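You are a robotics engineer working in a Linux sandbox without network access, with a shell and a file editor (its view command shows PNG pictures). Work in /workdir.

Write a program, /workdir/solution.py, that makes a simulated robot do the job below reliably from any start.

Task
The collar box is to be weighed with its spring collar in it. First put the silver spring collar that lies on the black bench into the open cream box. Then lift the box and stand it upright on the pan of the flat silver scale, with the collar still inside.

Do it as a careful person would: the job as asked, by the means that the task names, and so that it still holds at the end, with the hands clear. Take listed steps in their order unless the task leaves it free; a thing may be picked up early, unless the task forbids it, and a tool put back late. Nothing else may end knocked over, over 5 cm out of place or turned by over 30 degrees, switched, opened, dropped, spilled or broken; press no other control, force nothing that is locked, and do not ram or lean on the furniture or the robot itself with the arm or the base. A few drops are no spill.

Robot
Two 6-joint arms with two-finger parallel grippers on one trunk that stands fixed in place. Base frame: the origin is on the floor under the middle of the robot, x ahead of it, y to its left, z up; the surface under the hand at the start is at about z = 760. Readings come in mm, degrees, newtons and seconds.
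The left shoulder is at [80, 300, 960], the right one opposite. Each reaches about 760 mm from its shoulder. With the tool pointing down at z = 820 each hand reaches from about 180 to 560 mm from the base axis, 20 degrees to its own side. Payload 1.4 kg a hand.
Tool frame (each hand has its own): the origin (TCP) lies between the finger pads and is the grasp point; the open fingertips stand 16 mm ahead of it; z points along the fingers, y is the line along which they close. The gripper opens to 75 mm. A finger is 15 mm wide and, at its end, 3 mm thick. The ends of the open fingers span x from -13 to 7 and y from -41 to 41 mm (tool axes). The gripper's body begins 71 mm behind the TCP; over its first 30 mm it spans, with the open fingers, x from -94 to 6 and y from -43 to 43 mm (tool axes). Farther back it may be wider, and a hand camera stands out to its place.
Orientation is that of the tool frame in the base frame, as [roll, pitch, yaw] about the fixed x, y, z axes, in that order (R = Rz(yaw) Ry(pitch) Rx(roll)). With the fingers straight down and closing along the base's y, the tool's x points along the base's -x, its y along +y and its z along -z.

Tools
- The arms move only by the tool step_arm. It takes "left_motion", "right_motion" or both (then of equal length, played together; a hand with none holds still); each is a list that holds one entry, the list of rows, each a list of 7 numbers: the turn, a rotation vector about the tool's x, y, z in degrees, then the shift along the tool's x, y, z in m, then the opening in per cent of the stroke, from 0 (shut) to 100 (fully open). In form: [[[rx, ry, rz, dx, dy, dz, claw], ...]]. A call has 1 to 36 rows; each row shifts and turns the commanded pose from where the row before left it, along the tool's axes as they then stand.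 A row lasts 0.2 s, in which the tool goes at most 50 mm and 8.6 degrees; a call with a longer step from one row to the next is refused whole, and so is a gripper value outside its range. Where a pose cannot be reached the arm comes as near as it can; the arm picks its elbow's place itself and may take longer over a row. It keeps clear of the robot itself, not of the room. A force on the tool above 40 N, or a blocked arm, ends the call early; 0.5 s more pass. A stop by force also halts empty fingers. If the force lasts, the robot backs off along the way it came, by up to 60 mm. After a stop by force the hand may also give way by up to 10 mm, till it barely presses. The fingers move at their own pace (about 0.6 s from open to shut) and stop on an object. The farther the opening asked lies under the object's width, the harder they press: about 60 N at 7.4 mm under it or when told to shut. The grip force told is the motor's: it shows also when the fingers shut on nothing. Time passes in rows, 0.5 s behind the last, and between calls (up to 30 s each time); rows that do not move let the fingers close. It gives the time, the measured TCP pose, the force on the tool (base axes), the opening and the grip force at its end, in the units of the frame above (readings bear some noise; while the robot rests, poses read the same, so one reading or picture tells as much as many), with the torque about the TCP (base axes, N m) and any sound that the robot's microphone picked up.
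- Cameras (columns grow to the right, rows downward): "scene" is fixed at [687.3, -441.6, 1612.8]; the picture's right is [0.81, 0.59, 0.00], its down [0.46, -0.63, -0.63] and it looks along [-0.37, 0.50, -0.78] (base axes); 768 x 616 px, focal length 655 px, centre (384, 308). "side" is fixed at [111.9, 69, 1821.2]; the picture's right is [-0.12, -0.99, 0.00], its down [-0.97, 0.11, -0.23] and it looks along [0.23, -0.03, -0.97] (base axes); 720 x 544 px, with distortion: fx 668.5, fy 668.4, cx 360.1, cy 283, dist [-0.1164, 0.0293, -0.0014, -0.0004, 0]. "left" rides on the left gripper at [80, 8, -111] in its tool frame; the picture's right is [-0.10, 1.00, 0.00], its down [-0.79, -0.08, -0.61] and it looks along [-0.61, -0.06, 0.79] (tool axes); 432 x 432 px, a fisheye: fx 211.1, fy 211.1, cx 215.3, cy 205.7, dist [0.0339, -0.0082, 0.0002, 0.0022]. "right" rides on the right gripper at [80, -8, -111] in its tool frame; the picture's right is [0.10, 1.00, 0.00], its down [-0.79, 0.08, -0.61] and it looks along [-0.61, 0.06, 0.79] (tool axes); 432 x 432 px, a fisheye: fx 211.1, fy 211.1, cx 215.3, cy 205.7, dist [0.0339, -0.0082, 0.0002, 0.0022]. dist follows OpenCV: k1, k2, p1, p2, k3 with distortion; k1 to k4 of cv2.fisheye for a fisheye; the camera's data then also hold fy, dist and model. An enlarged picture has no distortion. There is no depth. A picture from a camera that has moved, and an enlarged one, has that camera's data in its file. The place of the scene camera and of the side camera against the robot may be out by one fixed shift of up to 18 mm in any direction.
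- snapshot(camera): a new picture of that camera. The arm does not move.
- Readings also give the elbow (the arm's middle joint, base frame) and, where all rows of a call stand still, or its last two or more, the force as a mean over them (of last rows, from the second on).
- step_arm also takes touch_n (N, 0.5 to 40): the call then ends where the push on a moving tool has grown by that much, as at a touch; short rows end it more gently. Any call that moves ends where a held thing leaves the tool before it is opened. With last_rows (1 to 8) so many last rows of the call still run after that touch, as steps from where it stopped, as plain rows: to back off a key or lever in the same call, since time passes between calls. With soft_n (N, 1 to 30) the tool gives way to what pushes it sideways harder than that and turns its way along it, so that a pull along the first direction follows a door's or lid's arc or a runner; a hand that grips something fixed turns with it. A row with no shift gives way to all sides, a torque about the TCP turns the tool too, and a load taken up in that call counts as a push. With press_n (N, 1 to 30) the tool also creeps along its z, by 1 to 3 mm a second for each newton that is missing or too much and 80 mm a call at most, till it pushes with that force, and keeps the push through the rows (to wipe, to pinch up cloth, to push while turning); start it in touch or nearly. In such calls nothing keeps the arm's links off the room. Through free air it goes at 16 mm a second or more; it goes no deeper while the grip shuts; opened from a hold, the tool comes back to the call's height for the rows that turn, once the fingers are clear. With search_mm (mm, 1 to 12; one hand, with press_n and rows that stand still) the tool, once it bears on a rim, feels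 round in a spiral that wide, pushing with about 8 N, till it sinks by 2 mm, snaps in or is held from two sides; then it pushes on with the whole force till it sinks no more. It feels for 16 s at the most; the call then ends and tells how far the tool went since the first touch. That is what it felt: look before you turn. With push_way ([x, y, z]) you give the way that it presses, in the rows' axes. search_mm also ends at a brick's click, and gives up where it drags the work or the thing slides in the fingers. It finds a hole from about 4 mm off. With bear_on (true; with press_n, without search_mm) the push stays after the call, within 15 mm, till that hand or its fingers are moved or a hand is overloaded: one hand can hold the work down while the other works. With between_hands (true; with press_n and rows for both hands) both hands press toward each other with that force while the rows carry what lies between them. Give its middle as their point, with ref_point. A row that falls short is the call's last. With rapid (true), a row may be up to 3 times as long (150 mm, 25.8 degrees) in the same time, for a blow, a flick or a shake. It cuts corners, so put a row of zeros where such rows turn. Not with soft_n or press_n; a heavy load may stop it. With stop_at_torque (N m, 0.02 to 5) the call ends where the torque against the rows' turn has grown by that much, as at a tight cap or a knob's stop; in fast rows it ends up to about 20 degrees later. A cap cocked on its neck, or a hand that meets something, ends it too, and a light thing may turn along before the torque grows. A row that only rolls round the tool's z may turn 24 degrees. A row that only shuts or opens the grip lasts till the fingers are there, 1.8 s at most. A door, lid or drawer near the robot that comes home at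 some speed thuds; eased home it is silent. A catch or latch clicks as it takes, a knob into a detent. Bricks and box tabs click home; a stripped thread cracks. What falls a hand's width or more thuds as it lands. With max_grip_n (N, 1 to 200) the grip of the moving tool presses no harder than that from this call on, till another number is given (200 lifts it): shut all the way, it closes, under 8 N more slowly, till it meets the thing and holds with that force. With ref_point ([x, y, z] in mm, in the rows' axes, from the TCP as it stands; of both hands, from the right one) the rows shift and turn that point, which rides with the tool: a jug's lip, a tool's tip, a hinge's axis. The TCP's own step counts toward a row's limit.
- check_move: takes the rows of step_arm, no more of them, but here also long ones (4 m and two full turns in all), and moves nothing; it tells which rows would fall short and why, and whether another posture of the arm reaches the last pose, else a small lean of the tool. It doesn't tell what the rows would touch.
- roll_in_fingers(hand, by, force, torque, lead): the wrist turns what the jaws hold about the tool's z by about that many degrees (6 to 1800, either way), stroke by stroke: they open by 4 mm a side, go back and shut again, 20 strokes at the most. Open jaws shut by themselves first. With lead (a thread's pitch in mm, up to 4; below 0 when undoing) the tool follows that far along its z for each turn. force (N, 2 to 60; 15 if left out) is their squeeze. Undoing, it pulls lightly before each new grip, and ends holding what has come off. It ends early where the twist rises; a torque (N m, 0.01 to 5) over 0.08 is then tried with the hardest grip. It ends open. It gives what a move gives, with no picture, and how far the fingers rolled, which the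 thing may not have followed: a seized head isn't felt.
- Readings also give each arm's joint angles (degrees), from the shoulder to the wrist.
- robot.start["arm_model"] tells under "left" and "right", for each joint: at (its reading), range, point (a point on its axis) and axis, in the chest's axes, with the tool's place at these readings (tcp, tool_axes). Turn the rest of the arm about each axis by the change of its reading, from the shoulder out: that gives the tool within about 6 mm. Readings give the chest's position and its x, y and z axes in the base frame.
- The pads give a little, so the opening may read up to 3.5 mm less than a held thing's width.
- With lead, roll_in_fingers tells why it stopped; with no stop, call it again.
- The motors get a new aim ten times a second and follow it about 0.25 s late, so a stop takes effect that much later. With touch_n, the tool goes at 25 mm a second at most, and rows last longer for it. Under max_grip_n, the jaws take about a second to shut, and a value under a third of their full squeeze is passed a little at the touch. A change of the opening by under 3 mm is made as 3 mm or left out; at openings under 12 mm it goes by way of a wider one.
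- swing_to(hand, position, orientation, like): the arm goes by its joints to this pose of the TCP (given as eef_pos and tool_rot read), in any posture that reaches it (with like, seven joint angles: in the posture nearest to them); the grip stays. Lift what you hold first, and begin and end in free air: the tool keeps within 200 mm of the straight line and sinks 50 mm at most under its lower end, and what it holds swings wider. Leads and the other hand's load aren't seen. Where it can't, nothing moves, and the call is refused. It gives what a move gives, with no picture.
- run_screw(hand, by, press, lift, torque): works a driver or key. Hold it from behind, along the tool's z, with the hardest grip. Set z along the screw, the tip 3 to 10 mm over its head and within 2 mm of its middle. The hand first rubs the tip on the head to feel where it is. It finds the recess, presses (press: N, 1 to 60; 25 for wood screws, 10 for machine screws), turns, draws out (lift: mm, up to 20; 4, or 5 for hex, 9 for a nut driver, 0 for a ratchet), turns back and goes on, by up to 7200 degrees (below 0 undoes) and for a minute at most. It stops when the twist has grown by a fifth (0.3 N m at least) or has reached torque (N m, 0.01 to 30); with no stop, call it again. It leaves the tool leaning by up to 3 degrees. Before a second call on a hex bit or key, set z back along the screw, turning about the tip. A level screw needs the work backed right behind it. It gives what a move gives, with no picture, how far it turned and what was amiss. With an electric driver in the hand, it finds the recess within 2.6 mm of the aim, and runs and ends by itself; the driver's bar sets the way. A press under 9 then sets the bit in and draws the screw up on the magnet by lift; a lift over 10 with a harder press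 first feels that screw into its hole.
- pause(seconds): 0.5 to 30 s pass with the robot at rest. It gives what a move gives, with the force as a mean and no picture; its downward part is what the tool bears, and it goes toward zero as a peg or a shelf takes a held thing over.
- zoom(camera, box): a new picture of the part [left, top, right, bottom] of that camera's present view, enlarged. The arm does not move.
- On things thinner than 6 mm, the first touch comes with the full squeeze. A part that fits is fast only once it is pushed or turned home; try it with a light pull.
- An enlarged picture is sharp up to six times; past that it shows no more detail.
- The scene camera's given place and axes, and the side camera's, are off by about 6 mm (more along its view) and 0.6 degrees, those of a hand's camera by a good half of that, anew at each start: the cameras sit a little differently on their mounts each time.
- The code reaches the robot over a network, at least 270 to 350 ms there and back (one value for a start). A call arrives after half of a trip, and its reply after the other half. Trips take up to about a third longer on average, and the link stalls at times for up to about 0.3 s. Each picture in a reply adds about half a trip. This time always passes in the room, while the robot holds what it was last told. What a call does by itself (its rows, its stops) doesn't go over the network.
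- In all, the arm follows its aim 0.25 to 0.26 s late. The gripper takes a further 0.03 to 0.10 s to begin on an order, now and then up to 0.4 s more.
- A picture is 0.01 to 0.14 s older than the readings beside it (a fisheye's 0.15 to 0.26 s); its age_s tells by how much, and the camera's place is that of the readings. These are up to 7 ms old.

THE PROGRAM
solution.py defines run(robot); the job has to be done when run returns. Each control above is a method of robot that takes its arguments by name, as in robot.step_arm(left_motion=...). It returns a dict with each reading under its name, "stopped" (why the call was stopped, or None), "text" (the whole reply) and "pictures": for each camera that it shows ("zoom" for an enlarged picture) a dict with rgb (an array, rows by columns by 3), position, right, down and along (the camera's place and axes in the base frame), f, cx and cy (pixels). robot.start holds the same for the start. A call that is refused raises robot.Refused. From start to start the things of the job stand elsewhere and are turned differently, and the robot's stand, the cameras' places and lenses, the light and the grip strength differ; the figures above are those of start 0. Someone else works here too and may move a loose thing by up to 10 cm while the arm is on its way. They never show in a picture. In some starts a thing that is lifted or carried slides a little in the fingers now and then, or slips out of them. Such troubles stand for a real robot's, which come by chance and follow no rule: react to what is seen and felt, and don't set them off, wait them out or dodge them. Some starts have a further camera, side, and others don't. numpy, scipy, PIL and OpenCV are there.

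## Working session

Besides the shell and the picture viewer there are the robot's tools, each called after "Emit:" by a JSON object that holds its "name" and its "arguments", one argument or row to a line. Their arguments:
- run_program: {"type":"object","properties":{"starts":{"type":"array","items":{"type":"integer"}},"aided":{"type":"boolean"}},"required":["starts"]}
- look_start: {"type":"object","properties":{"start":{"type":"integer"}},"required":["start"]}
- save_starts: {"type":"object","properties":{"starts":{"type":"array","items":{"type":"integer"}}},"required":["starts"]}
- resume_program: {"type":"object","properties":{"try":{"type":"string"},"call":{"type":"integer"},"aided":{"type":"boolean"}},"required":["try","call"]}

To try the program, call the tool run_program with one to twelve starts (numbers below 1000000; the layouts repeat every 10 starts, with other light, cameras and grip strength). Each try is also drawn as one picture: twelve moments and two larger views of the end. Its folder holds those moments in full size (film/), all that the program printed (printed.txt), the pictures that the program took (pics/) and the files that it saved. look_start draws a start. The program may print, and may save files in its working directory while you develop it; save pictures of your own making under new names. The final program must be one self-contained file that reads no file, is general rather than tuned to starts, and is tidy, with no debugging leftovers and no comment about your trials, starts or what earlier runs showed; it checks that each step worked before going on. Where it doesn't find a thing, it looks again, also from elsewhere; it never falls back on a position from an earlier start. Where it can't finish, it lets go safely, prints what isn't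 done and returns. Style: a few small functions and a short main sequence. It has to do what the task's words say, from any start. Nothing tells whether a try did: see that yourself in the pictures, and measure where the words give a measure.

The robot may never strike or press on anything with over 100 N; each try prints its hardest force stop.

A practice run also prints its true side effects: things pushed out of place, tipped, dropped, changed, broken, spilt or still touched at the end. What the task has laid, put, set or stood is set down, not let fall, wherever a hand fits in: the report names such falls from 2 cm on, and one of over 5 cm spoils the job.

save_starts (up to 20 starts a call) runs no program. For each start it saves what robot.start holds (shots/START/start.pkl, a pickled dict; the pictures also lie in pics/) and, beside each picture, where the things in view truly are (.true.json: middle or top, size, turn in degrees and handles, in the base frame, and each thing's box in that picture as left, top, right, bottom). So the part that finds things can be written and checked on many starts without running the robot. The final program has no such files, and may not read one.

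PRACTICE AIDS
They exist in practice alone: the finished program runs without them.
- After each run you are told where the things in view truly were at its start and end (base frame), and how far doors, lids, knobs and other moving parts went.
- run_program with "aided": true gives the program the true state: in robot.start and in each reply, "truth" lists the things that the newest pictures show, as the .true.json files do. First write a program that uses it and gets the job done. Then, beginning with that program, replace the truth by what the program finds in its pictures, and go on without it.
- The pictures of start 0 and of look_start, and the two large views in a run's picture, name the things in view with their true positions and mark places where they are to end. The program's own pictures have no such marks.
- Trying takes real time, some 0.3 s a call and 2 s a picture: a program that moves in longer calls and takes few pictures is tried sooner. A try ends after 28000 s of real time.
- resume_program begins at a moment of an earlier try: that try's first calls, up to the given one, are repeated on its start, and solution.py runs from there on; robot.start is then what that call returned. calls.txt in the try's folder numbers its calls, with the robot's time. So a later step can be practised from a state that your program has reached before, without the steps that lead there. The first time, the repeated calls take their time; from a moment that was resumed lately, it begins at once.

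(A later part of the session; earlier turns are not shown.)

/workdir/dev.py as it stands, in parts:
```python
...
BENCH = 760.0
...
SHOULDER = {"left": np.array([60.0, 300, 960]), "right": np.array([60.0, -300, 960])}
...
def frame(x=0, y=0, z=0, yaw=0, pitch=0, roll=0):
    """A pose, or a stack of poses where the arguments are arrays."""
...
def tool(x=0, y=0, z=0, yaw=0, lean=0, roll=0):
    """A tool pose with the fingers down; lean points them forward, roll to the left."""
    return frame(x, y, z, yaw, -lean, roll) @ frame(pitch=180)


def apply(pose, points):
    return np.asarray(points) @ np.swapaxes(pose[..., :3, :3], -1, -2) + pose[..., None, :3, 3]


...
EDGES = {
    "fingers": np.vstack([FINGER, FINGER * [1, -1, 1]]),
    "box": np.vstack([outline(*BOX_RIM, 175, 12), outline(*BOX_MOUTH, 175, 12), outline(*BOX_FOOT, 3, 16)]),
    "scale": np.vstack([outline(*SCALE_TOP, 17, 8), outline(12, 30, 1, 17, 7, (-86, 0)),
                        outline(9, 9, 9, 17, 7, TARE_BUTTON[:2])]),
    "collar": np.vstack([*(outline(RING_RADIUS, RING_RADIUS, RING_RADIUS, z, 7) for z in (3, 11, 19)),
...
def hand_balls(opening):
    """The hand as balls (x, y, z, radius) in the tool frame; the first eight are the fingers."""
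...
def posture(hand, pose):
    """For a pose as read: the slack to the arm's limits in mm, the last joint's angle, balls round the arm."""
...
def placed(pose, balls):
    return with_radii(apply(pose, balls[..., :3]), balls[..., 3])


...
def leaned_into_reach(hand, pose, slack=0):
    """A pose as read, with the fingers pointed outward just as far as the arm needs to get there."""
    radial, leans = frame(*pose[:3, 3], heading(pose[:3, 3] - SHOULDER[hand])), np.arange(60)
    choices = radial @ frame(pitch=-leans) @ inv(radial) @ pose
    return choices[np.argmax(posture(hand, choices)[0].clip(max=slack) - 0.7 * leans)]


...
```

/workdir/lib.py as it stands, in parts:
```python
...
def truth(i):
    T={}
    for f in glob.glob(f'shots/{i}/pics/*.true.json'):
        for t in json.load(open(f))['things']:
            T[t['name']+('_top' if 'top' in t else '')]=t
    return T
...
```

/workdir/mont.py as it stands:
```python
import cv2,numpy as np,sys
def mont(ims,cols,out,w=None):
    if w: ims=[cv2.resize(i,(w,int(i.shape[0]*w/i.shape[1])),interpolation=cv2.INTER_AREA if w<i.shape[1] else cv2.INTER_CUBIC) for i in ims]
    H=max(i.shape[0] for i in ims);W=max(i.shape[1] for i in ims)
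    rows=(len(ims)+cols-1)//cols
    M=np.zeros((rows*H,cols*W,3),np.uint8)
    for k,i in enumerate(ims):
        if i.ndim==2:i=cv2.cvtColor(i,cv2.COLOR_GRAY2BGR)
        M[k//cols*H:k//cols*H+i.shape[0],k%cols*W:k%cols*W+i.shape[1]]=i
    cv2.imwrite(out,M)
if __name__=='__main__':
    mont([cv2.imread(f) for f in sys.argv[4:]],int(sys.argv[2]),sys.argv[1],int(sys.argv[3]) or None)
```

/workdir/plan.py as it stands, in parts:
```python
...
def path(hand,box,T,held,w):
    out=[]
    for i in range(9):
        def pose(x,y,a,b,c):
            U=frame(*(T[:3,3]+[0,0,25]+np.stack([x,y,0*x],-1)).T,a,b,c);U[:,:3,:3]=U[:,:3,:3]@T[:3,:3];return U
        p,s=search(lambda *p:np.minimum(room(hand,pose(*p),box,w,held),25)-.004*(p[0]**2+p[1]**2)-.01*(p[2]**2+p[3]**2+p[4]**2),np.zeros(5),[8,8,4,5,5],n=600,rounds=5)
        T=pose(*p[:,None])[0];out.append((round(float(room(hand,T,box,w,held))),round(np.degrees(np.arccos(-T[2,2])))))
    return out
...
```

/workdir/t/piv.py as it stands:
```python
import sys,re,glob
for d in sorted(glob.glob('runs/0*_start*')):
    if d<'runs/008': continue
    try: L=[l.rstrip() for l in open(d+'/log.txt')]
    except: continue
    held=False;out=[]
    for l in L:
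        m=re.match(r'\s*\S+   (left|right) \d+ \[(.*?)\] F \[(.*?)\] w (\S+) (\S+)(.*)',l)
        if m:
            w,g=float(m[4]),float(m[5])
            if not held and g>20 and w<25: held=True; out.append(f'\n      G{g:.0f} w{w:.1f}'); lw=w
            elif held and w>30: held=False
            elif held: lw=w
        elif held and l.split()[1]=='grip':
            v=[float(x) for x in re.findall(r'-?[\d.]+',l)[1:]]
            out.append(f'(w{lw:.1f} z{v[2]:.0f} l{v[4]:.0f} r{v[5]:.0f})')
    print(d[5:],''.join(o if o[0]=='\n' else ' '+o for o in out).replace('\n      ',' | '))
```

```bash
cd /workdir; cat > t/cams.py <<'E'
import glob,json,numpy as np
seen={}
for f in glob.glob('runs/*/pics/000_scene.json')+glob.glob('shots/*/pics/000_scene.json'):
    k=int(f.split('/')[1].split('start')[-1]); j=json.load(open(f))
    seen[k]=(np.round(j['position']).astype(int).tolist(),round(j['f']))
print(len(seen))
for k,v in sorted(seen.items(),key=lambda kv:kv[1][0][0]):
    if v[0][0]<600: print(k,v,end=' | ')
E
python3 t/cams.py; echo; ./sm.py 023 | tail -1 | cut -c1-500; python3 t/piv.py | grep ^023 | cut -c1-330
```

```text
101
20 ([-419, 701, 2239], 846) | 100 ([-367, 552, 1816], 846) | 10 ([-169, -723, 1782], 846) | 500 ([-120, -538, 1422], 763) | 35 ([40, -528, 1958], 846) | 288 ([94, -840, 2060], 846) | 455 ([106, -719, 1866], 846) | 608 ([131, -644, 1766], 846) | 5 ([145, -924, 2255], 846) | 105 ([200, -177, 2138], 846) | 118 ([440, -729, 1748], 694) | 555 ([498, -710, 1488], 624) | 139 ([548, -768, 1455], 626) | 120 ([598, -404, 1680], 663) | 
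023_start555 207.5 | 49.5:Gl8 69.4:w50/0 99.9:Gr60 102.0:NOTE held [-8 -0 -1 | -1.7 11.5 -0.9] 0.66 102.0:drop plan 10.4 113.5:NOTE held [-3 0 -10 | 1.4 -1.0 -0.3] 0.64 132.2:w70/0 141.3:NOTE in box 0.71 149.3:on scale? [-64 -228 -0 | 11.9 0.1 -0.4] button 86 167.5:Gl8 200.5:w50/0 207.5:on scale? [26 7 17 | 81.4 0.2 -0.2] button 14
023_start500  | G60 w7.4 (w7.4 z143 l20 r-5) (w7.4 z143 l20 r-5) (w7.4 z147 l20 r-9) (w7.4 z145 l20 r-8) (w7.4 z144 l19 r-8) (w7.4 z144 l19 r-8)
023_start555  | G54 w8.4 (w8.4 z144 l32 r-10) (w8.4 z144 l32 r-10) (w8.4 z145 l32 r-10) | G53 w8.4 (w8.4 z147 l16 r-8) (w8.4 z147 l16 r-8) (w8.4 z145 l16 r-8) (w8.4 z146 l16 r-8) (w8.4 z146 l16 r-8)
```

```bash
cd /workdir; python3 mont.py v/a.png 3 480 runs/023_start500/fit01_box.jpg runs/023_start500/fit84_box.jpg runs/023_start500/fit86_box.jpg
```

```text
(no output)
```

View /workdir/v/a.png

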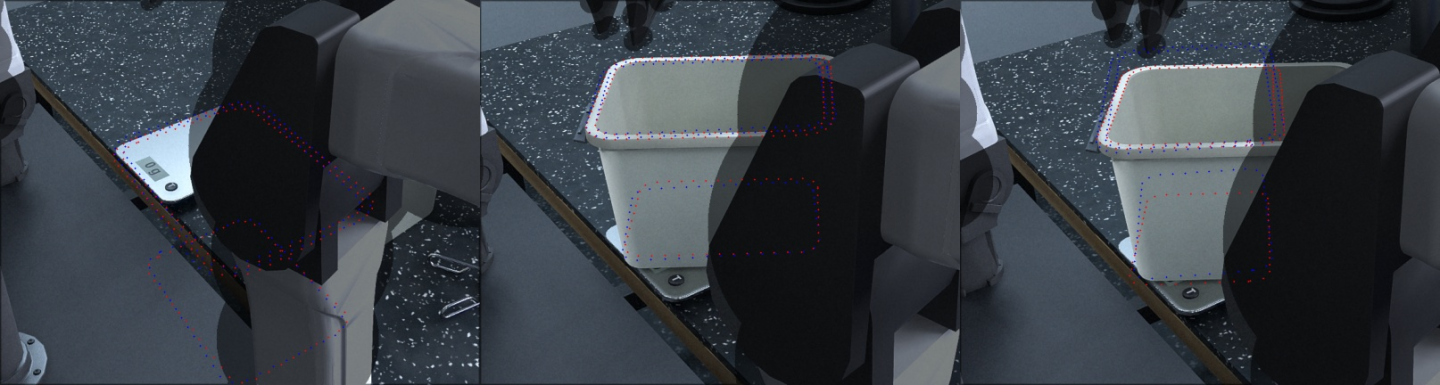

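Emit:
{"name": "save_starts", "arguments": {
  "starts": [700,701,702,703,704,705,706,707,708,709,710,711,712,713,714,715,716,717,718,719]
}}

```text
shots/700: start.pkl, pics/000_scene.true.json, pics/000_right.true.json, pics/000_left.true.json, pics/000_side.true.json
shots/701: start.pkl, pics/000_scene.true.json, pics/000_right.true.json, pics/000_left.true.json, pics/000_side.true.json
shots/702: start.pkl, pics/000_scene.true.json, pics/000_right.true.json, pics/000_left.true.json, pics/000_side.true.json
shots/703: start.pkl, pics/000_scene.true.json, pics/000_right.true.json, pics/000_left.true.json, pics/000_side.true.json
shots/704: start.pkl, pics/000_scene.true.json, pics/000_right.true.json, pics/000_left.true.json, pics/000_side.true.json
shots/705: start.pkl, pics/000_scene.true.json, pics/000_right.true.json, pics/000_left.true.json, pics/000_side.true.json
shots/706: start.pkl, pics/000_scene.true.json, pics/000_right.true.json, pics/000_left.true.json, pics/000_side.true.json
shots/707: start.pkl, pics/000_scene.true.json, pics/000_right.true.json, pics/000_left.true.json, pics/000_side.true.json
shots/708: start.pkl, pics/000_scene.true.json, pics/000_right.true.json, pics/000_left.true.json, pics/000_side.true.json
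shots/709: start.pkl, pics/000_scene.true.json, pics/000_right.true.json, pics/000_left.true.json, pics/000_side.true.json
shots/710: start.pkl, pics/000_scene.true.json, pics/000_right.true.json, pics/000_left.true.json, pics/000_side.true.json
shots/711: start.pkl, pics/000_scene.true.json, pics/000_right.true.json, pics/000_left.true.json, pics/000_side.true.json
shots/712: start.pkl, pics/000_scene.true.json, pics/000_right.true.json, pics/000_left.true.json, pics/000_side.true.json
shots/713: start.pkl, pics/000_scene.true.json, pics/000_right.true.json, pics/000_left.true.json, pics/000_side.true.json
shots/714: start.pkl, pics/000_scene.true.json, pics/000_right.true.json, pics/000_left.true.json, pics/000_side.true.json
shots/715: start.pkl, pics/000_scene.true.json, pics/000_right.true.json, pics/000_left.true.json, pics/000_side.true.json
shots/716: start.pkl, pics/000_scene.true.json, pics/000_right.true.json, pics/000_left.true.json, pics/000_side.true.json
shots/717: start.pkl, pics/000_scene.true.json, pics/000_right.true.json, pics/000_left.true.json, pics/000_side.true.json
shots/718: start.pkl, pics/000_scene.true.json, pics/000_right.true.json, pics/000_left.true.json, pics/000_side.true.json
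shots/719: start.pkl, pics/000_scene.true.json, pics/000_right.true.json, pics/000_left.true.json, pics/000_side.true.json
```

Emit:
{"name": "save_starts", "arguments": {
  "starts": [720,730,740,750,760,770,725,735,745,755,765,775,728,738,748,758,768,778,729,739]
}}

```text
shots/720: start.pkl, pics/000_scene.true.json, pics/000_right.true.json, pics/000_left.true.json, pics/000_side.true.json
shots/730: start.pkl, pics/000_scene.true.json, pics/000_right.true.json, pics/000_left.true.json, pics/000_side.true.json
shots/740: start.pkl, pics/000_scene.true.json, pics/000_right.true.json, pics/000_left.true.json, pics/000_side.true.json
shots/750: start.pkl, pics/000_scene.true.json, pics/000_right.true.json, pics/000_left.true.json, pics/000_side.true.json
shots/760: start.pkl, pics/000_scene.true.json, pics/000_right.true.json, pics/000_left.true.json, pics/000_side.true.json
shots/770: start.pkl, pics/000_scene.true.json, pics/000_right.true.json, pics/000_left.true.json, pics/000_side.true.json
shots/725: start.pkl, pics/000_scene.true.json, pics/000_right.true.json, pics/000_left.true.json, pics/000_side.true.json
shots/735: start.pkl, pics/000_scene.true.json, pics/000_right.true.json, pics/000_left.true.json, pics/000_side.true.json
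shots/745: start.pkl, pics/000_scene.true.json, pics/000_right.true.json, pics/000_left.true.json, pics/000_side.true.json
shots/755: start.pkl, pics/000_scene.true.json, pics/000_right.true.json, pics/000_left.true.json, pics/000_side.true.json
shots/765: start.pkl, pics/000_scene.true.json, pics/000_right.true.json, pics/000_left.true.json, pics/000_side.true.json
shots/775: start.pkl, pics/000_scene.true.json, pics/000_right.true.json, pics/000_left.true.json, pics/000_side.true.json
shots/728: start.pkl, pics/000_scene.true.json, pics/000_right.true.json, pics/000_left.true.json, pics/000_side.true.json
shots/738: start.pkl, pics/000_scene.true.json, pics/000_right.true.json, pics/000_left.true.json, pics/000_side.true.json
shots/748: start.pkl, pics/000_scene.true.json, pics/000_right.true.json, pics/000_left.true.json, pics/000_side.true.json
shots/758: start.pkl, pics/000_scene.true.json, pics/000_right.true.json, pics/000_left.true.json, pics/000_side.true.json
shots/768: start.pkl, pics/000_scene.true.json, pics/000_right.true.json, pics/000_left.true.json, pics/000_side.true.json
shots/778: start.pkl, pics/000_scene.true.json, pics/000_right.true.json, pics/000_left.true.json, pics/000_side.true.json
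shots/729: start.pkl, pics/000_scene.true.json, pics/000_right.true.json, pics/000_left.true.json, pics/000_side.true.json
shots/739: start.pkl, pics/000_scene.true.json, pics/000_right.true.json, pics/000_left.true.json, pics/000_side.true.json
```

```bash
cd /workdir; python3 t/cams.py; cat > t/occ.py <<'E'
import sys; sys.path.insert(0,'/workdir')
import glob,json,numpy as np
from lib import truth
from dev import *
cams={}
for f in glob.glob('runs/*/pics/000_scene.json')+glob.glob('shots/*/pics/000_scene.json'):
    k=int(f.split('/')[1].split('start')[-1]); cams[k]=np.array(json.load(open(f))['position'])
def balls(hand,pose): return np.concatenate([placed(pose,hand_balls(75)),posture(hand,pose)[2]],-2)
def hidden(eye,B,pts):
    a,b=pts-eye,B[:,:3]-eye
    a/=norm(a,axis=1,keepdims=True)
    return (norm(np.cross(a[:,None],b),axis=-1)<B[:,3]+8).any(1).mean()
def home(hand,swing,r,z,lean):
    s=SHOULDER[hand]; return leaned_into_reach(hand,frame(*s[:2],0,np.sign(s[1])*swing)@tool(r,0,z,0,lean),12)
def pts(k):
    t=truth(k%10);c=t['spring collar'];b=t['A-marked box'];s=t['kitchen scale']
    S=frame(*s['centre'][:2],BENCH,s['yaw']+90)
    return [apply(frame(*b['centre'][:2],BENCH,b['yaw']),EDGES['box'][:,0]),apply(S@frame(18,0,18,-40),EDGES['box'][:,0]),apply(S,EDGES['scale'][:,0]),apply(frame(*c['centre'][:2],BENCH,c['yaw'])@frame(-32,0,0),EDGES['collar'][:,0])]
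if __name__=='__main__':
  C=[(15,240,1030,0),(75,240,1030,0),(90,240,1030,0),(45,340,1000,0),(75,340,1000,0),(75,400,1000,20),(15,300,1000,60),(45,300,1000,60),(75,300,1000,60)]
  print([(c,round(float(posture('right',home('right',*c))[0]))) for c in C])
  for k,e in sorted(cams.items(),key=lambda kv:kv[1][0]):
    if e[0]>560: continue
    hand='left' if e[1]>0 else 'right'
    print('%4d'%k,np.round(e).astype(int),' | '.join(''.join(str(min(9,int(10*hidden(e,balls(hand,home(hand,*c)),p)+.5))) for p in pts(k)) for c in C))
E
python3 t/occ.py
```

```text
141
760 ([-789, 834, 1792], 846) | 730 ([-434, 596, 1719], 846) | 20 ([-419, 701, 2239], 846) | 100 ([-367, 552, 1816], 846) | 720 ([-310, 621, 1816], 846) | 10 ([-169, -723, 1782], 846) | 750 ([-157, 445, 1548], 692) | 500 ([-120, -538, 1422], 763) | 35 ([40, -528, 1958], 846) | 288 ([94, -840, 2060], 846) | 455 ([106, -719, 1866], 846) | 755 ([127, -694, 1896], 846) | 608 ([131, -644, 1766], 846) | 5 ([145, -924, 2255], 846) | 105 ([200, -177, 2138], 846) | 707 ([270, -646, 1600], 726) | 708 ([322, -906, 2050], 846) | 118 ([440, -729, 1748], 694) | 555 ([498, -710, 1488], 624) | 139 ([548, -768, 1455], 626) | 775 ([589, -503, 1698], 682) | 120 ([598, -404, 1680], 663) | [((15, 240, 1030, 0), 14), ((75, 240, 1030, 0), 14), ((90, 240, 1030, 0), 14), ((45, 340, 1000, 0), 15), ((75, 340, 1000, 0), 15), ((75, 400, 1000, 20), 70), ((15, 300, 1000, 60), 89), ((45, 300, 1000, 60), 89), ((75, 300, 1000, 60), 89)]
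 760 [-789  834 1792] 5320 | 5320 | 6520 | 3430 | 2530 | 3530 | 8439 | 7529 | 7649
 730 [-434  596 1719] 6530 | 5740 | 5740 | 0550 | 0670 | 0660 | 5620 | 5557 | 6659
  20 [-419  701 2239] 3630 | 1460 | 1370 | 0570 | 0360 | 0470 | 1440 | 0570 | 1260
 100 [-367  552 1816] 5640 | 3770 | 3780 | 0570 | 0570 | 0580 | 1530 | 2650 | 3462
 720 [-310  621 1816] 6520 | 4650 | 4670 | 0660 | 0580 | 0580 | 2620 | 1650 | 2480
  10 [-169 -723 1782] 6127 | 3007 | 2000 | 1009 | 0003 | 0003 | 1009 | 1005 | 0040
 750 [-157  445 1548] 6650 | 5960 | 4870 | 0690 | 0570 | 0580 | 2640 | 2670 | 3492
 500 [-120 -538 1422] 9540 | 9540 | 9549 | 1009 | 0009 | 2009 | 7297 | 6499 | 6799
  35 [  40 -528 1958] 0009 | 0000 | 0000 | 0000 | 0000 | 0000 | 0000 | 0000 | 0000
 288 [  94 -840 2060] 5270 | 0000 | 0000 | 3009 | 0000 | 0000 | 4020 | 1000 | 0000
 455 [ 106 -719 1866] 2002 | 0000 | 0000 | 0000 | 0000 | 0000 | 0000 | 0000 | 0000
 755 [ 127 -694 1896] 1002 | 0000 | 0000 | 0000 | 0000 | 0000 | 0000 | 0000 | 0000
 608 [ 131 -644 1766] 8380 | 0000 | 0000 | 3009 | 0000 | 0000 | 4010 | 1000 | 0000
   5 [ 145 -924 2255] 0000 | 0000 | 0000 | 0000 | 0000 | 0000 | 0000 | 0000 | 0000
 105 [ 200 -177 2138] 0000 | 0000 | 0000 | 0000 | 0000 | 0000 | 0000 | 0000 | 0000
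 707 [ 270 -646 1600] 3000 | 0000 | 0000 | 0000 | 0000 | 0000 | 0000 | 0000 | 0000
 708 [ 322 -906 2050] 4160 | 0000 | 0000 | 1005 | 0000 | 0000 | 3000 | 0000 | 0000
 118 [ 440 -729 1748] 4030 | 0000 | 0000 | 0000 | 0000 | 0000 | 1000 | 0000 | 0000
 555 [ 498 -710 1488] 0000 | 0000 | 0000 | 0000 | 0000 | 0000 | 0000 | 0000 | 0000
 139 [ 548 -768 1455] 0000 | 0000 | 0000 | 0000 | 0000 | 0000 | 0000 | 0000 | 0000
```

```bash
cd /workdir && ls && md5sum t/final_v6.py solution.py dev.py t/dev_v11.py && cat mk.sh && wc -l dev.py
```

```text
c.txt
cache.pkl
cal.py
dbg.py
dev.py
dims.py
faults.py
lg.py
lib.py
mk.sh
mkf.sh
mont.py
mot.py
pics
plan.py
reg.py
runs
s.txt
see.py
see2.py
shots
sm.py
solution.py
start0
t
tab.py
tp.py
tq.py
tr.py
ts.py
v
3c1d78b9321481947676ccc8145d821f  t/final_v6.py
dd79ec18f30125d24bc3a28b42365bc2  solution.py
16ce72d3eebd102e7867cfa21d721a0b  dev.py
16ce72d3eebd102e7867cfa21d721a0b  t/dev_v11.py
#!/bin/bash
cd /workdir
if [ "$1" = final ]; then grep -v '#DBG$' dev.py > solution.py; else cat dev.py dbg.py > solution.py; fi
python3 -c "import ast;ast.parse(open('solution.py').read())"
1114 dev.py
```

```bash
cd /workdir && sed -n 1,420p dev.py
```

```text
"""Put the spring collar into the box, then stand the box on the scale.

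Lengths are in mm, angles in degrees, poses are 4x4 matrices. The scene camera sets the frame.
A hand finds its true pose in that frame by matching the bench's speckles in its own picture.
"""
import itertools

import cv2
import numpy as np
from numpy.linalg import inv, norm
from scipy.optimize import least_squares
from scipy.spatial.transform import Rotation

BENCH = 760.0
WORK_AREA = np.array([[220, -620], [820, 620]])
BOX_HEIGHT, BOX_FLOOR, WALL_SLOPE = 177.0, 3.0, 0.065
BOX_RIM, BOX_MOUTH, BOX_FOOT, BOX_LATCHES = (135, 97.5, 35), (125.3, 88, 27), (115.5, 78.5, 22), (155, 45, 5)
SCALE_TOP, SCALE_HEIGHT = (109, 84, 17), 18.0
PAN_MIDDLE, TARE_BUTTON = (18, 0, SCALE_HEIGHT), (-86, -55, SCALE_HEIGHT)
RING_RADIUS = 27.5
SHOULDER = {"left": np.array([60.0, 300, 960]), "right": np.array([60.0, -300, 960])}
WRIST = (-43.6, 0, -166.4)
STROKE = 75.0
UP = np.array([0.0, 0, 1])


class GiveUp(Exception):
    """The job cannot be finished."""


# ---------------------------------------------------------------- geometry

def frame(x=0, y=0, z=0, yaw=0, pitch=0, roll=0):
    """A pose, or a stack of poses where the arguments are arrays."""
    values = np.stack(np.broadcast_arrays(x, y, z, roll, pitch, yaw), -1).astype(float)
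    pose = np.zeros(values.shape[:-1] + (4, 4))
    turn = Rotation.from_euler("xyz", values[..., 3:].reshape(-1, 3), degrees=True)
    pose[..., :3, :3] = turn.as_matrix().reshape(values.shape[:-1] + (3, 3))
    pose[..., :3, 3], pose[..., 3, 3] = values[..., :3], 1
    return pose


def tool(x=0, y=0, z=0, yaw=0, lean=0, roll=0):
    """A tool pose with the fingers down; lean points them forward, roll to the left."""
    return frame(x, y, z, yaw, -lean, roll) @ frame(pitch=180)


def apply(pose, points):
    return np.asarray(points) @ np.swapaxes(pose[..., :3, :3], -1, -2) + pose[..., None, :3, 3]


def raised(pose, mm):
    return frame(z=mm) @ pose


def nudged(pose, x, y, z, yaw=0, pitch=0, roll=0):
    """The pose shifted along, and turned in place about, the base axes."""
    place = frame(*pose[:3, 3])
    return place @ frame(x, y, z, yaw, pitch, roll) @ inv(place) @ pose


def wrap(angle):
    return (angle + 180) % 360 - 180


def heading(vector):
    return np.degrees(np.arctan2(vector[..., 1], vector[..., 0]))


def tilt(pose):
    return np.degrees(np.arccos(np.clip(pose[..., 2, 2], -1, 1)))


def apart(a, b):
    """Distance and angle between two poses."""
    turn = Rotation.from_matrix(a[:3, :3].T @ b[:3, :3])
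    return norm(a[:3, 3] - b[:3, 3]), np.degrees(turn.magnitude())


def outside(points, half_x, half_y, radius):
    """Signed distance from a rounded rectangle, seen from above."""
    a, b = abs(points[..., 0]) - half_x + radius, abs(points[..., 1]) - half_y + radius
    return np.hypot(a.clip(0), b.clip(0)) + np.minimum(np.maximum(a, b), 0) - radius


def search(score, middle, spread, count=500, rounds=8):
    """Maximise score(*values) by drawing samples ever closer round the best ones."""
    random = np.random.default_rng(0)
    samples = np.vstack([middle, middle + random.normal(size=(2 * count, len(middle))) * spread])
    for _ in range(rounds):
        scores = score(*samples.T)
        best = samples[np.argsort(-scores)[:count // 10]]
        scatter = 1.5 * np.cov(best.T) + 1e-4 * np.eye(len(middle))
        samples = np.vstack([best, random.multivariate_normal(best.mean(0), scatter, count)])
    return best[0], scores.max()


# ---------------------------------------------------------------- what the things look like

def outline(half_x, half_y, radius, z, step, at=(0, 0)):
    """Short pieces of edge (pairs of points) round a rounded rectangle."""
    turn = np.radians(np.r_[0:90:9j, 90:180:9j, 180:270:9j, 270:360:9j, 0])
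    corner = np.repeat([[1, 1], [-1, 1], [-1, -1], [1, -1], [1, 1]], [9, 9, 9, 9, 1], 0)
    line = corner * [half_x - radius, half_y - radius] + radius * np.c_[np.cos(turn), np.sin(turn)] + at
    run = np.r_[0, np.cumsum(norm(np.diff(line, axis=0), axis=1))]
    s = np.arange(0, run[-1] - 1, step)[:, None] + [0, 1]
    return np.stack([np.interp(s, run, line[:, 0]), np.interp(s, run, line[:, 1]), z + 0 * s], -1)


def strokes(corners, count):
    """Short pieces of edge along the straight lines from corner to corner."""
    start, run = np.array(corners[:-1])[:, None, None], np.diff(corners, axis=0)[:, None, None]
    share = (np.arange(count)[:, None, None] + np.array([[0.5], [0.6]])) / count
    return (start + share * run).reshape(-1, 2, 3)


FINGER = np.vstack([strokes([(-6, 37.5, 15), (-42, 37.5, -37)], 14),
                    strokes([(7, 39.4, 16), (7, 44, -13), (7, 60, -50.5), (7, 60, -62), (7, 48, -62)], 8)])
HANDLE = np.vstack([strokes([(29, -14, 19), (91, -45, 19)], 15), strokes([(56, -27.5, 3), (91, -45, 3)], 9)])
EDGES = {
    "fingers": np.vstack([FINGER, FINGER * [1, -1, 1]]),
    "box": np.vstack([outline(*BOX_RIM, 175, 12), outline(*BOX_MOUTH, 175, 12), outline(*BOX_FOOT, 3, 16)]),
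    "scale": np.vstack([outline(*SCALE_TOP, 17, 8), outline(12, 30, 1, 17, 7, (-86, 0)),
                        outline(9, 9, 9, 17, 7, TARE_BUTTON[:2])]),
    "collar": np.vstack([*(outline(RING_RADIUS, RING_RADIUS, RING_RADIUS, z, 7) for z in (3, 11, 19)),
                         HANDLE, HANDLE * [1, -1, -1] + [0, 0, 22]]),
}
GOOD_MATCH = 0.45
COLLAR_BALLS = np.array([(*piece[0], 3) for piece in EDGES["collar"][::3]]
                        + [(91, y, z, 4) for y in (-45, 45) for z in (4, 18)])


def hand_balls(opening):
    """The hand as balls (x, y, z, radius) in the tool frame; the first eight are the fingers."""
    half = opening / 2
    finger = [(3, half, 12, 4), (-9, half, 12, 4), (2, half + 8, -20, 6), (-38, half + 8, -22, 6)]
    slide = [(x, half + 22, -55, 6) for x in (3, -45, -87)] + [(x, 37, -70, 6) for x in (2, -43, -87)]
    body = [(-44, 0, z, 30) for z in (-105, -130, -155, -180)] + [(-75, 0, -102, 20)]
    camera = [(87, 0, -115, 20), (55, 0, -120, 12), (20, 0, -122, 12)]
    return np.array([(x, side * y, z, r) for x, y, z, r in finger + slide for side in (-1, 1)] + body + camera)


# ---------------------------------------------------------------- pictures

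def project(picture, points):
    offset = points - picture["position"]
    x, y, z = (offset @ picture[axis] for axis in ("right", "down", "along"))
    if picture.get("model") == "fisheye":
        radius = np.hypot(x, y) + 1e-9
        angle = np.arctan2(radius, z)
        gain = angle * np.polyval([*picture["dist"][::-1], 1], angle * angle) / radius
    else:
        gain = 1 / np.maximum(z, 1e-3)
    return np.stack([picture["cx"] + picture["f"] * gain * x, picture["cy"] + picture["f"] * gain * y], -1)


def moved(picture, motion):
    """The picture with its camera's pose corrected by a rigid motion."""
    axes = {axis: motion[:3, :3] @ picture[axis] for axis in ("right", "down", "along")}
    return {**picture, **axes, "position": apply(motion, [picture["position"]])[0]}


def prepared(picture):
    """The picture with a grey copy and a mask of its usable pixels."""
    grey = np.sqrt(picture["rgb"].astype(np.float32).mean(2))
    return {**picture, "grey": grey, "clear": np.pad(np.ones(np.subtract(grey.shape, 4), np.float32), 2)}


def mask_hand(picture, pose, opening):
    """Mask out of a hand's picture the hand itself and the lens's dark rim."""
    clear = picture["clear"]
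    rows, columns = np.indices(clear.shape)
    clear[np.hypot(rows - len(clear) / 2, columns - len(clear) / 2) > 0.565 * len(clear)] = 0
    near, far = opening / 2 - 3, opening / 2 + 32
    finger = np.array([(9, near, 20), (9, near + 9, 20), (-15, near, 20),
                       (-92, near, -48), (9, near, -60), (9, far, -48)])
    body = np.array([(x, y, z) for y in (-48, 48) for x, z in ((-92, -55), (9, -50), (-10, -150))])
    for part in (finger, finger * [1, -1, 1], body):
        cv2.fillConvexPoly(clear, cv2.convexHull(project(picture, apply(pose, part)).astype(np.int32)), 0)


def mask_balls(picture, balls):
    radii = picture["f"] * (balls[:, 3] + 8) / norm(balls[:, :3] - picture["position"], axis=1)
    for centre, radius in zip(project(picture, balls[:, :3]), radii):
        cv2.circle(picture["clear"], centre.astype(int), int(radius), 0, -1)


def without_box(picture, box):
    """The picture with the box masked out, patch by patch of its floor and walls."""
    rim = outline(*np.add(BOX_RIM, 5), 0, 15)[:, 0]
    sizes, heights = np.r_[0, 0.4, np.linspace(0.85, 1.03, 8)], np.r_[0, 0, np.linspace(0, BOX_HEIGHT + 2, 8)]
    rings = apply(box, rim * sizes[:, None, None] + heights[:, None, None] * UP)
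    onward = np.roll(rings, 1, 1)
    patches = np.stack([rings[:-1], rings[1:], onward[1:], onward[:-1]], 2).reshape(-1, 4, 3)
    ahead = ((patches - picture["position"]) @ picture["along"]).min(1) > 0
    clear = picture["clear"].copy()
    for patch in project(picture, patches[ahead]):
        cv2.fillConvexPoly(clear, patch.astype(np.int32), 0)
    return {**picture, "clear": clear}


def within_box(picture, box):
    """The picture with all but the box's inside masked out."""
    mouth = project(picture, apply(box, outline(*BOX_MOUTH, BOX_HEIGHT, 10)[:, 0])).astype(np.int32)
    return {**picture, "clear": picture["clear"] * cv2.fillPoly(np.zeros_like(picture["clear"]), [mouth], 1)}


def sample(image, pixels):
    return cv2.remap(image, pixels.astype(np.float32), None, cv2.INTER_LINEAR)


def level_grid(area, mm, z):
    x, y = np.meshgrid(np.arange(area[0][0], area[1][0], mm), np.arange(area[0][1], area[1][1], mm))
    return np.dstack([x, y, z + 0 * x]).astype(float)


def from_above(picture, grid):
    """The picture laid out on a level grid, and where on it the view is clear."""
    pixels, ray = project(picture, grid), picture["position"] - grid
    clear = (sample(picture["clear"], pixels) > 0.99) & (norm(ray, axis=-1) < 3 * ray[..., 2])
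    return sample(picture["grey"], pixels), clear


def edge_field(grey, width=1):
    """Edge directions as doubled-angle vectors, of length near 1 on a clean edge."""
    grey = cv2.GaussianBlur(grey, (0, 0), 0.6)
    gx, gy = cv2.Sobel(grey, -1, 1, 0) / 8, cv2.Sobel(grey, -1, 0, 1) / 8
    parts = cv2.GaussianBlur(np.dstack([gx * gx - gy * gy, 2 * gx * gy, gx * gx + gy * gy]), (0, 0), 0.9)
    return parts[..., :2] / (cv2.dilate(parts[..., 2], np.ones((width, width)))[..., None] + 0.02)


def across(direction):
    """The doubled-angle vector of an edge that runs in this direction."""
    dx, dy = direction[..., 0], direction[..., 1]
    return np.stack([dy * dy - dx * dx, -2 * dx * dy], -1) / (dx * dx + dy * dy + 1e-12)[..., None]


def sweep(picture, name, area, z, facing=0, count=1):
    """The best few level poses of a thing within an area; facing decides between turns that look alike."""
    edges, mm = EDGES[name], {"box": 4, "scale": 3, "collar": 2.5}[name]
    pad = int(norm(edges[..., :2], axis=-1).max() / mm) + 2
    fields = {}
    for height in set(edges[:, 0, 2]):
        grid = level_grid(area + mm * np.array([[-pad], [pad]]), mm, z + height)
        grey, clear = from_above(picture, grid)
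        fields[height] = edge_field(grey) * clear[..., None]
    half_turn = 90 if name == "box" else 180
    yaws, scores = facing + np.arange(-half_turn, half_turn, 120 / pad), []
    for yaw in yaws:
        pieces = apply(frame(yaw=yaw), edges) / mm
        score = 0.06 * len(edges) * np.cos(np.radians(yaw - facing)) * (name == "scale")
        for height, field in fields.items():
            layer = pieces[edges[:, 0, 2] == height]
            template = np.zeros((2 * pad + 1, 2 * pad + 1, 2), np.float32)
            cells = np.round(layer[:, 0]).astype(int) + pad
            np.add.at(template, (cells[:, 1], cells[:, 0]), across(layer[:, 1] - layer[:, 0]))
            score = score + cv2.matchTemplate(field, template, cv2.TM_CCORR)
        scores.append(score)
    best, turn, poses = np.max(scores, 0), np.argmax(scores, 0), []
    for _ in range(count):
        row, column = np.unravel_index(best.argmax(), best.shape)
        poses.append(frame(*grid[row + pad, column + pad, :2], z, yaws[turn[row, column]]))
        cv2.circle(best, (int(column), int(row)), int(35 / mm), -1, -1)
    return poses


def in_view(picture, name, pose):
    """The share of a thing's edges that lies in the usable part of a picture."""
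    return sample(picture["clear"], project(picture, apply(pose, EDGES[name]))).mean()


def fit(picture, name, pose, doubt):
    """Refine a thing's pose on its edges; doubt is in x, y, z, yaw, pitch and roll.

    Gives the pose and its match: the share of its edges that the picture confirms, with hidden ones counting less.
    """
    edges, values = EDGES[name], np.zeros(6)
    pivot = frame(*edges.mean((0, 1)))
    broad, sharp = (edge_field(picture["grey"], width) * picture["clear"][..., None] for width in (1, 5))

    def posed(*values):
        return pose @ pivot @ frame(*(v * d for v, d in zip(values, doubt))) @ inv(pivot)

    def match(field, poses):
        pixels = project(picture, apply(poses, edges.reshape(-1, 3)))
        return (sample(field, pixels[:, ::2]) * across(pixels[:, 1::2] - pixels[:, ::2])).sum(-1).mean(-1)

    for field, blur, spread in ((broad, 3, 1), (sharp, 0.8, 0.25)):
        field = cv2.GaussianBlur(field, (0, 0), blur)
        values, _ = search(lambda *v: match(field, posed(*v)) - 0.002 * np.square(v).sum(0), values, spread)
    found = posed(*values)
    DBG.fit(name, [picture], edges, project, apply, pose, found, match(broad, found[None])[0] / (0.4 + 0.6 * in_view(picture, name, found)), doubt, in_view(picture, name, found)) #DBG
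    return found, match(broad, found[None])[0] / (0.4 + 0.6 * in_view(picture, name, found))


def speckles(picture, grid):
    """The bench's fine pattern on a level grid, blank where something bright is in the way."""
    grey, clear = from_above(picture, grid)
    ground = cv2.morphologyEx(grey, cv2.MORPH_OPEN, np.ones((7, 7)))
    clear &= cv2.dilate(ground, np.ones((7, 7))) < 1.35 * np.percentile(ground[clear] if clear.any() else ground, 35)
    return (cv2.GaussianBlur(grey, (0, 0), 1) - cv2.GaussianBlur(grey, (0, 0), 4)) * clear, clear


def speckle_pairs(picture, reference, grid, reach, half=15):
    """Bench points as a picture places them, and where the reference shows the same speckles."""
    (seen, clear), (known, _) = speckles(picture, grid), speckles(reference, grid)
    edge, pairs = half + reach, []
    for row, column in itertools.product(range(edge, len(grid) - edge, 12), range(edge, grid.shape[1] - edge, 12)):
        patch = np.s_[row - half:row + half + 1, column - half:column + half + 1]
        if clear[patch].mean() < 0.8:
            continue
        window = known[row - edge:row + edge + 1, column - edge:column + edge + 1]
        match = cv2.matchTemplate(window, seen[patch], cv2.TM_CCOEFF_NORMED)
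        _, peak, _, (j, i) = cv2.minMaxLoc(match)
        if peak > 0.45 and 0 < min(i, j) and max(i, j) < 2 * reach:
            cuts = match[i, j - 1:j + 2], match[i - 1:i + 2, j]
            fine = [(a - c) / (2 * (a - 2 * b + c) - 1e-9) for a, b, c in cuts]
            there = grid[row + i - reach, column + j - reach] + np.r_[fine, 0] * (grid[1, 1] - grid[0, 0])
            pairs.append((grid[row, column], there))
    return np.array(pairs).reshape(-1, 2, 3)


def register(picture, reference, doubt):
    """The motion that lays a hand's picture onto the scene's bench; none if too few speckles agree.

    doubt is how many mm the camera's place may be off.
    """
    middle = (picture["position"] + 130 * picture["along"])[:2]
    grid = level_grid([middle - 320, middle + 320], 1.5, BENCH)
    eye, values = frame(*picture["position"]), np.zeros(6)

    def motion(values):
        return eye @ frame(*values) @ inv(eye)

    def misfit(values):
        errors = project(moved(picture, motion(values)), points) - pixels
        return np.r_[errors.ravel(), values * [2, 2, 2, 10, 10, 10] / doubt]

    for reach, slack, needed in ((10 + doubt, 4, 12), (6, 2, 12), (4, 1.5, 40)):
        guess = moved(picture, motion(values))
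        pairs = speckle_pairs(guess, reference, grid, reach)
        flat = pairs[..., :2].astype(np.float32)
        if len(pairs) >= needed:
            pairs = pairs[np.flatnonzero(cv2.findHomography(flat[:, 0], flat[:, 1], cv2.RANSAC, slack)[1])]
        if len(pairs) < needed:
            DBG.log('register: few', reach, len(flat), len(pairs)) #DBG
            return np.eye(4)
        pixels, points = project(guess, pairs[:, 0]), pairs[:, 1]
        values = least_squares(misfit, values, loss="soft_l1").x
    DBG.log('register', np.round(values, 1), len(flat), len(pairs)) #DBG
    return motion(values)


# ---------------------------------------------------------------- reach and room

def wrist_frame(hand, pose):
    """The frame at the wrist that follows the tool but for its last turn; x points away from the arm."""
    place, along = apply(pose, [WRIST])[..., 0, :], pose[..., :3, 2]
    outward = np.cross(along, np.cross(UP, place - SHOULDER[hand]))
    outward /= norm(outward, axis=-1, keepdims=True)
    wrist = pose.copy()
    wrist[..., :3, :] = np.stack([outward, np.cross(along, outward), along, place], -1)
    return wrist


def posture(hand, pose):
    """For a pose as read: the slack to the arm's limits in mm, the last joint's angle, balls round the arm."""
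    upper_arm, forearm, link = 264, 252, 74
    wrist = wrist_frame(hand, pose)
    offset = wrist[..., :3, 3] - SHOULDER[hand]
    radial = offset * [1, 1, 0] / norm(offset[..., :2], axis=-1, keepdims=True)
    ahead, down = (pose[..., :3, 2] * radial).sum(-1), pose[..., 2, 2]
    pitch = np.arctan2(down, ahead)
    out, high = (offset * radial).sum(-1) - 20 - link * np.cos(pitch), offset[..., 2] - link * np.sin(pitch)
    span = np.hypot(out, high)
    cosine = (span ** 2 + forearm ** 2 - upper_arm ** 2) / (2 * span * forearm)
    slope = np.arctan2(high, out) - np.arccos(cosine.clip(-1, 1))
    bend, sway = np.degrees(slope - pitch) - 13.8, np.degrees(np.arccos(np.hypot(ahead, down).clip(0, 1)))
    twist = wrap(heading((inv(wrist) @ pose)[..., :3, 0]) + 180)
    slack = np.min([511 - span, span - 130, 3 * (87 - abs(bend)), 3 * (117 - abs(twist)), 3 * (80 - sway)], 0)
    joint = SHOULDER[hand] + (out + 20)[..., None] * radial + high[..., None] * UP
    elbow, crook = (joint - length * (np.cos(angle)[..., None] * radial + np.sin(angle)[..., None] * UP)
                    for length, angle in ((forearm, slope), (245, slope - 0.2)))
    fore = joint[..., None, :] + np.array([[0], [0.2], [0.45], [0.7], [0.95]]) * (crook - joint)[..., None, :]
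    upper = SHOULDER[hand] + np.linspace([0], [1], 5) * (elbow - SHOULDER[hand])[..., None, :]
    centres = np.concatenate([apply(wrist, [(40, 0, 0), (75, 0, 0)]), fore, upper], -2)
    return slack, twist, with_radii(centres, [36, 40, 48, 40, 40, 40, 45, 45, 40, 40, 40, 48])


def with_radii(centres, radii):
    return np.concatenate([centres, np.broadcast_to(radii, centres.shape[:-1])[..., None]], -1)


def placed(pose, balls):
    return with_radii(apply(pose, balls[..., :3]), balls[..., 3])


def corner_gap(aside, above):
    """Signed distance from a right-angled edge, given the distances from its two faces."""
    return np.hypot(aside.clip(0), above.clip(0)) + np.minimum(np.maximum(aside, above), 0)


def box_gap(box, balls, hollow=False):
    """The least distance of balls from the box, taken as solid unless told that it is hollow."""
    points = apply(inv(box), balls[..., :3])
    above = points[..., 2] - BOX_HEIGHT
    gap = corner_gap(np.minimum(outside(points, *BOX_RIM), outside(points, *BOX_LATCHES)), above)
    if hollow:
        gap = np.maximum(gap, corner_gap(WALL_SLOPE * above.clip(max=0) - outside(points, *BOX_MOUTH), above))
    return (gap - balls[..., 3]).min(-1)


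def steps(poses, mm=25, degrees=5):
    """The poses with others put between them, so that no step is longer than given."""
    result = [poses[0]]
    for a, b in zip(poses, poses[1:]):
        distance, angle = apart(a, b)
        turn = Rotation.from_matrix(a[:3, :3].T @ b[:3, :3]).as_rotvec()
        for share in np.linspace(0, 1, 1 + int(np.ceil(max(distance / mm, angle / degrees))))[1:]:
            pose = a + share * (b - a)
```

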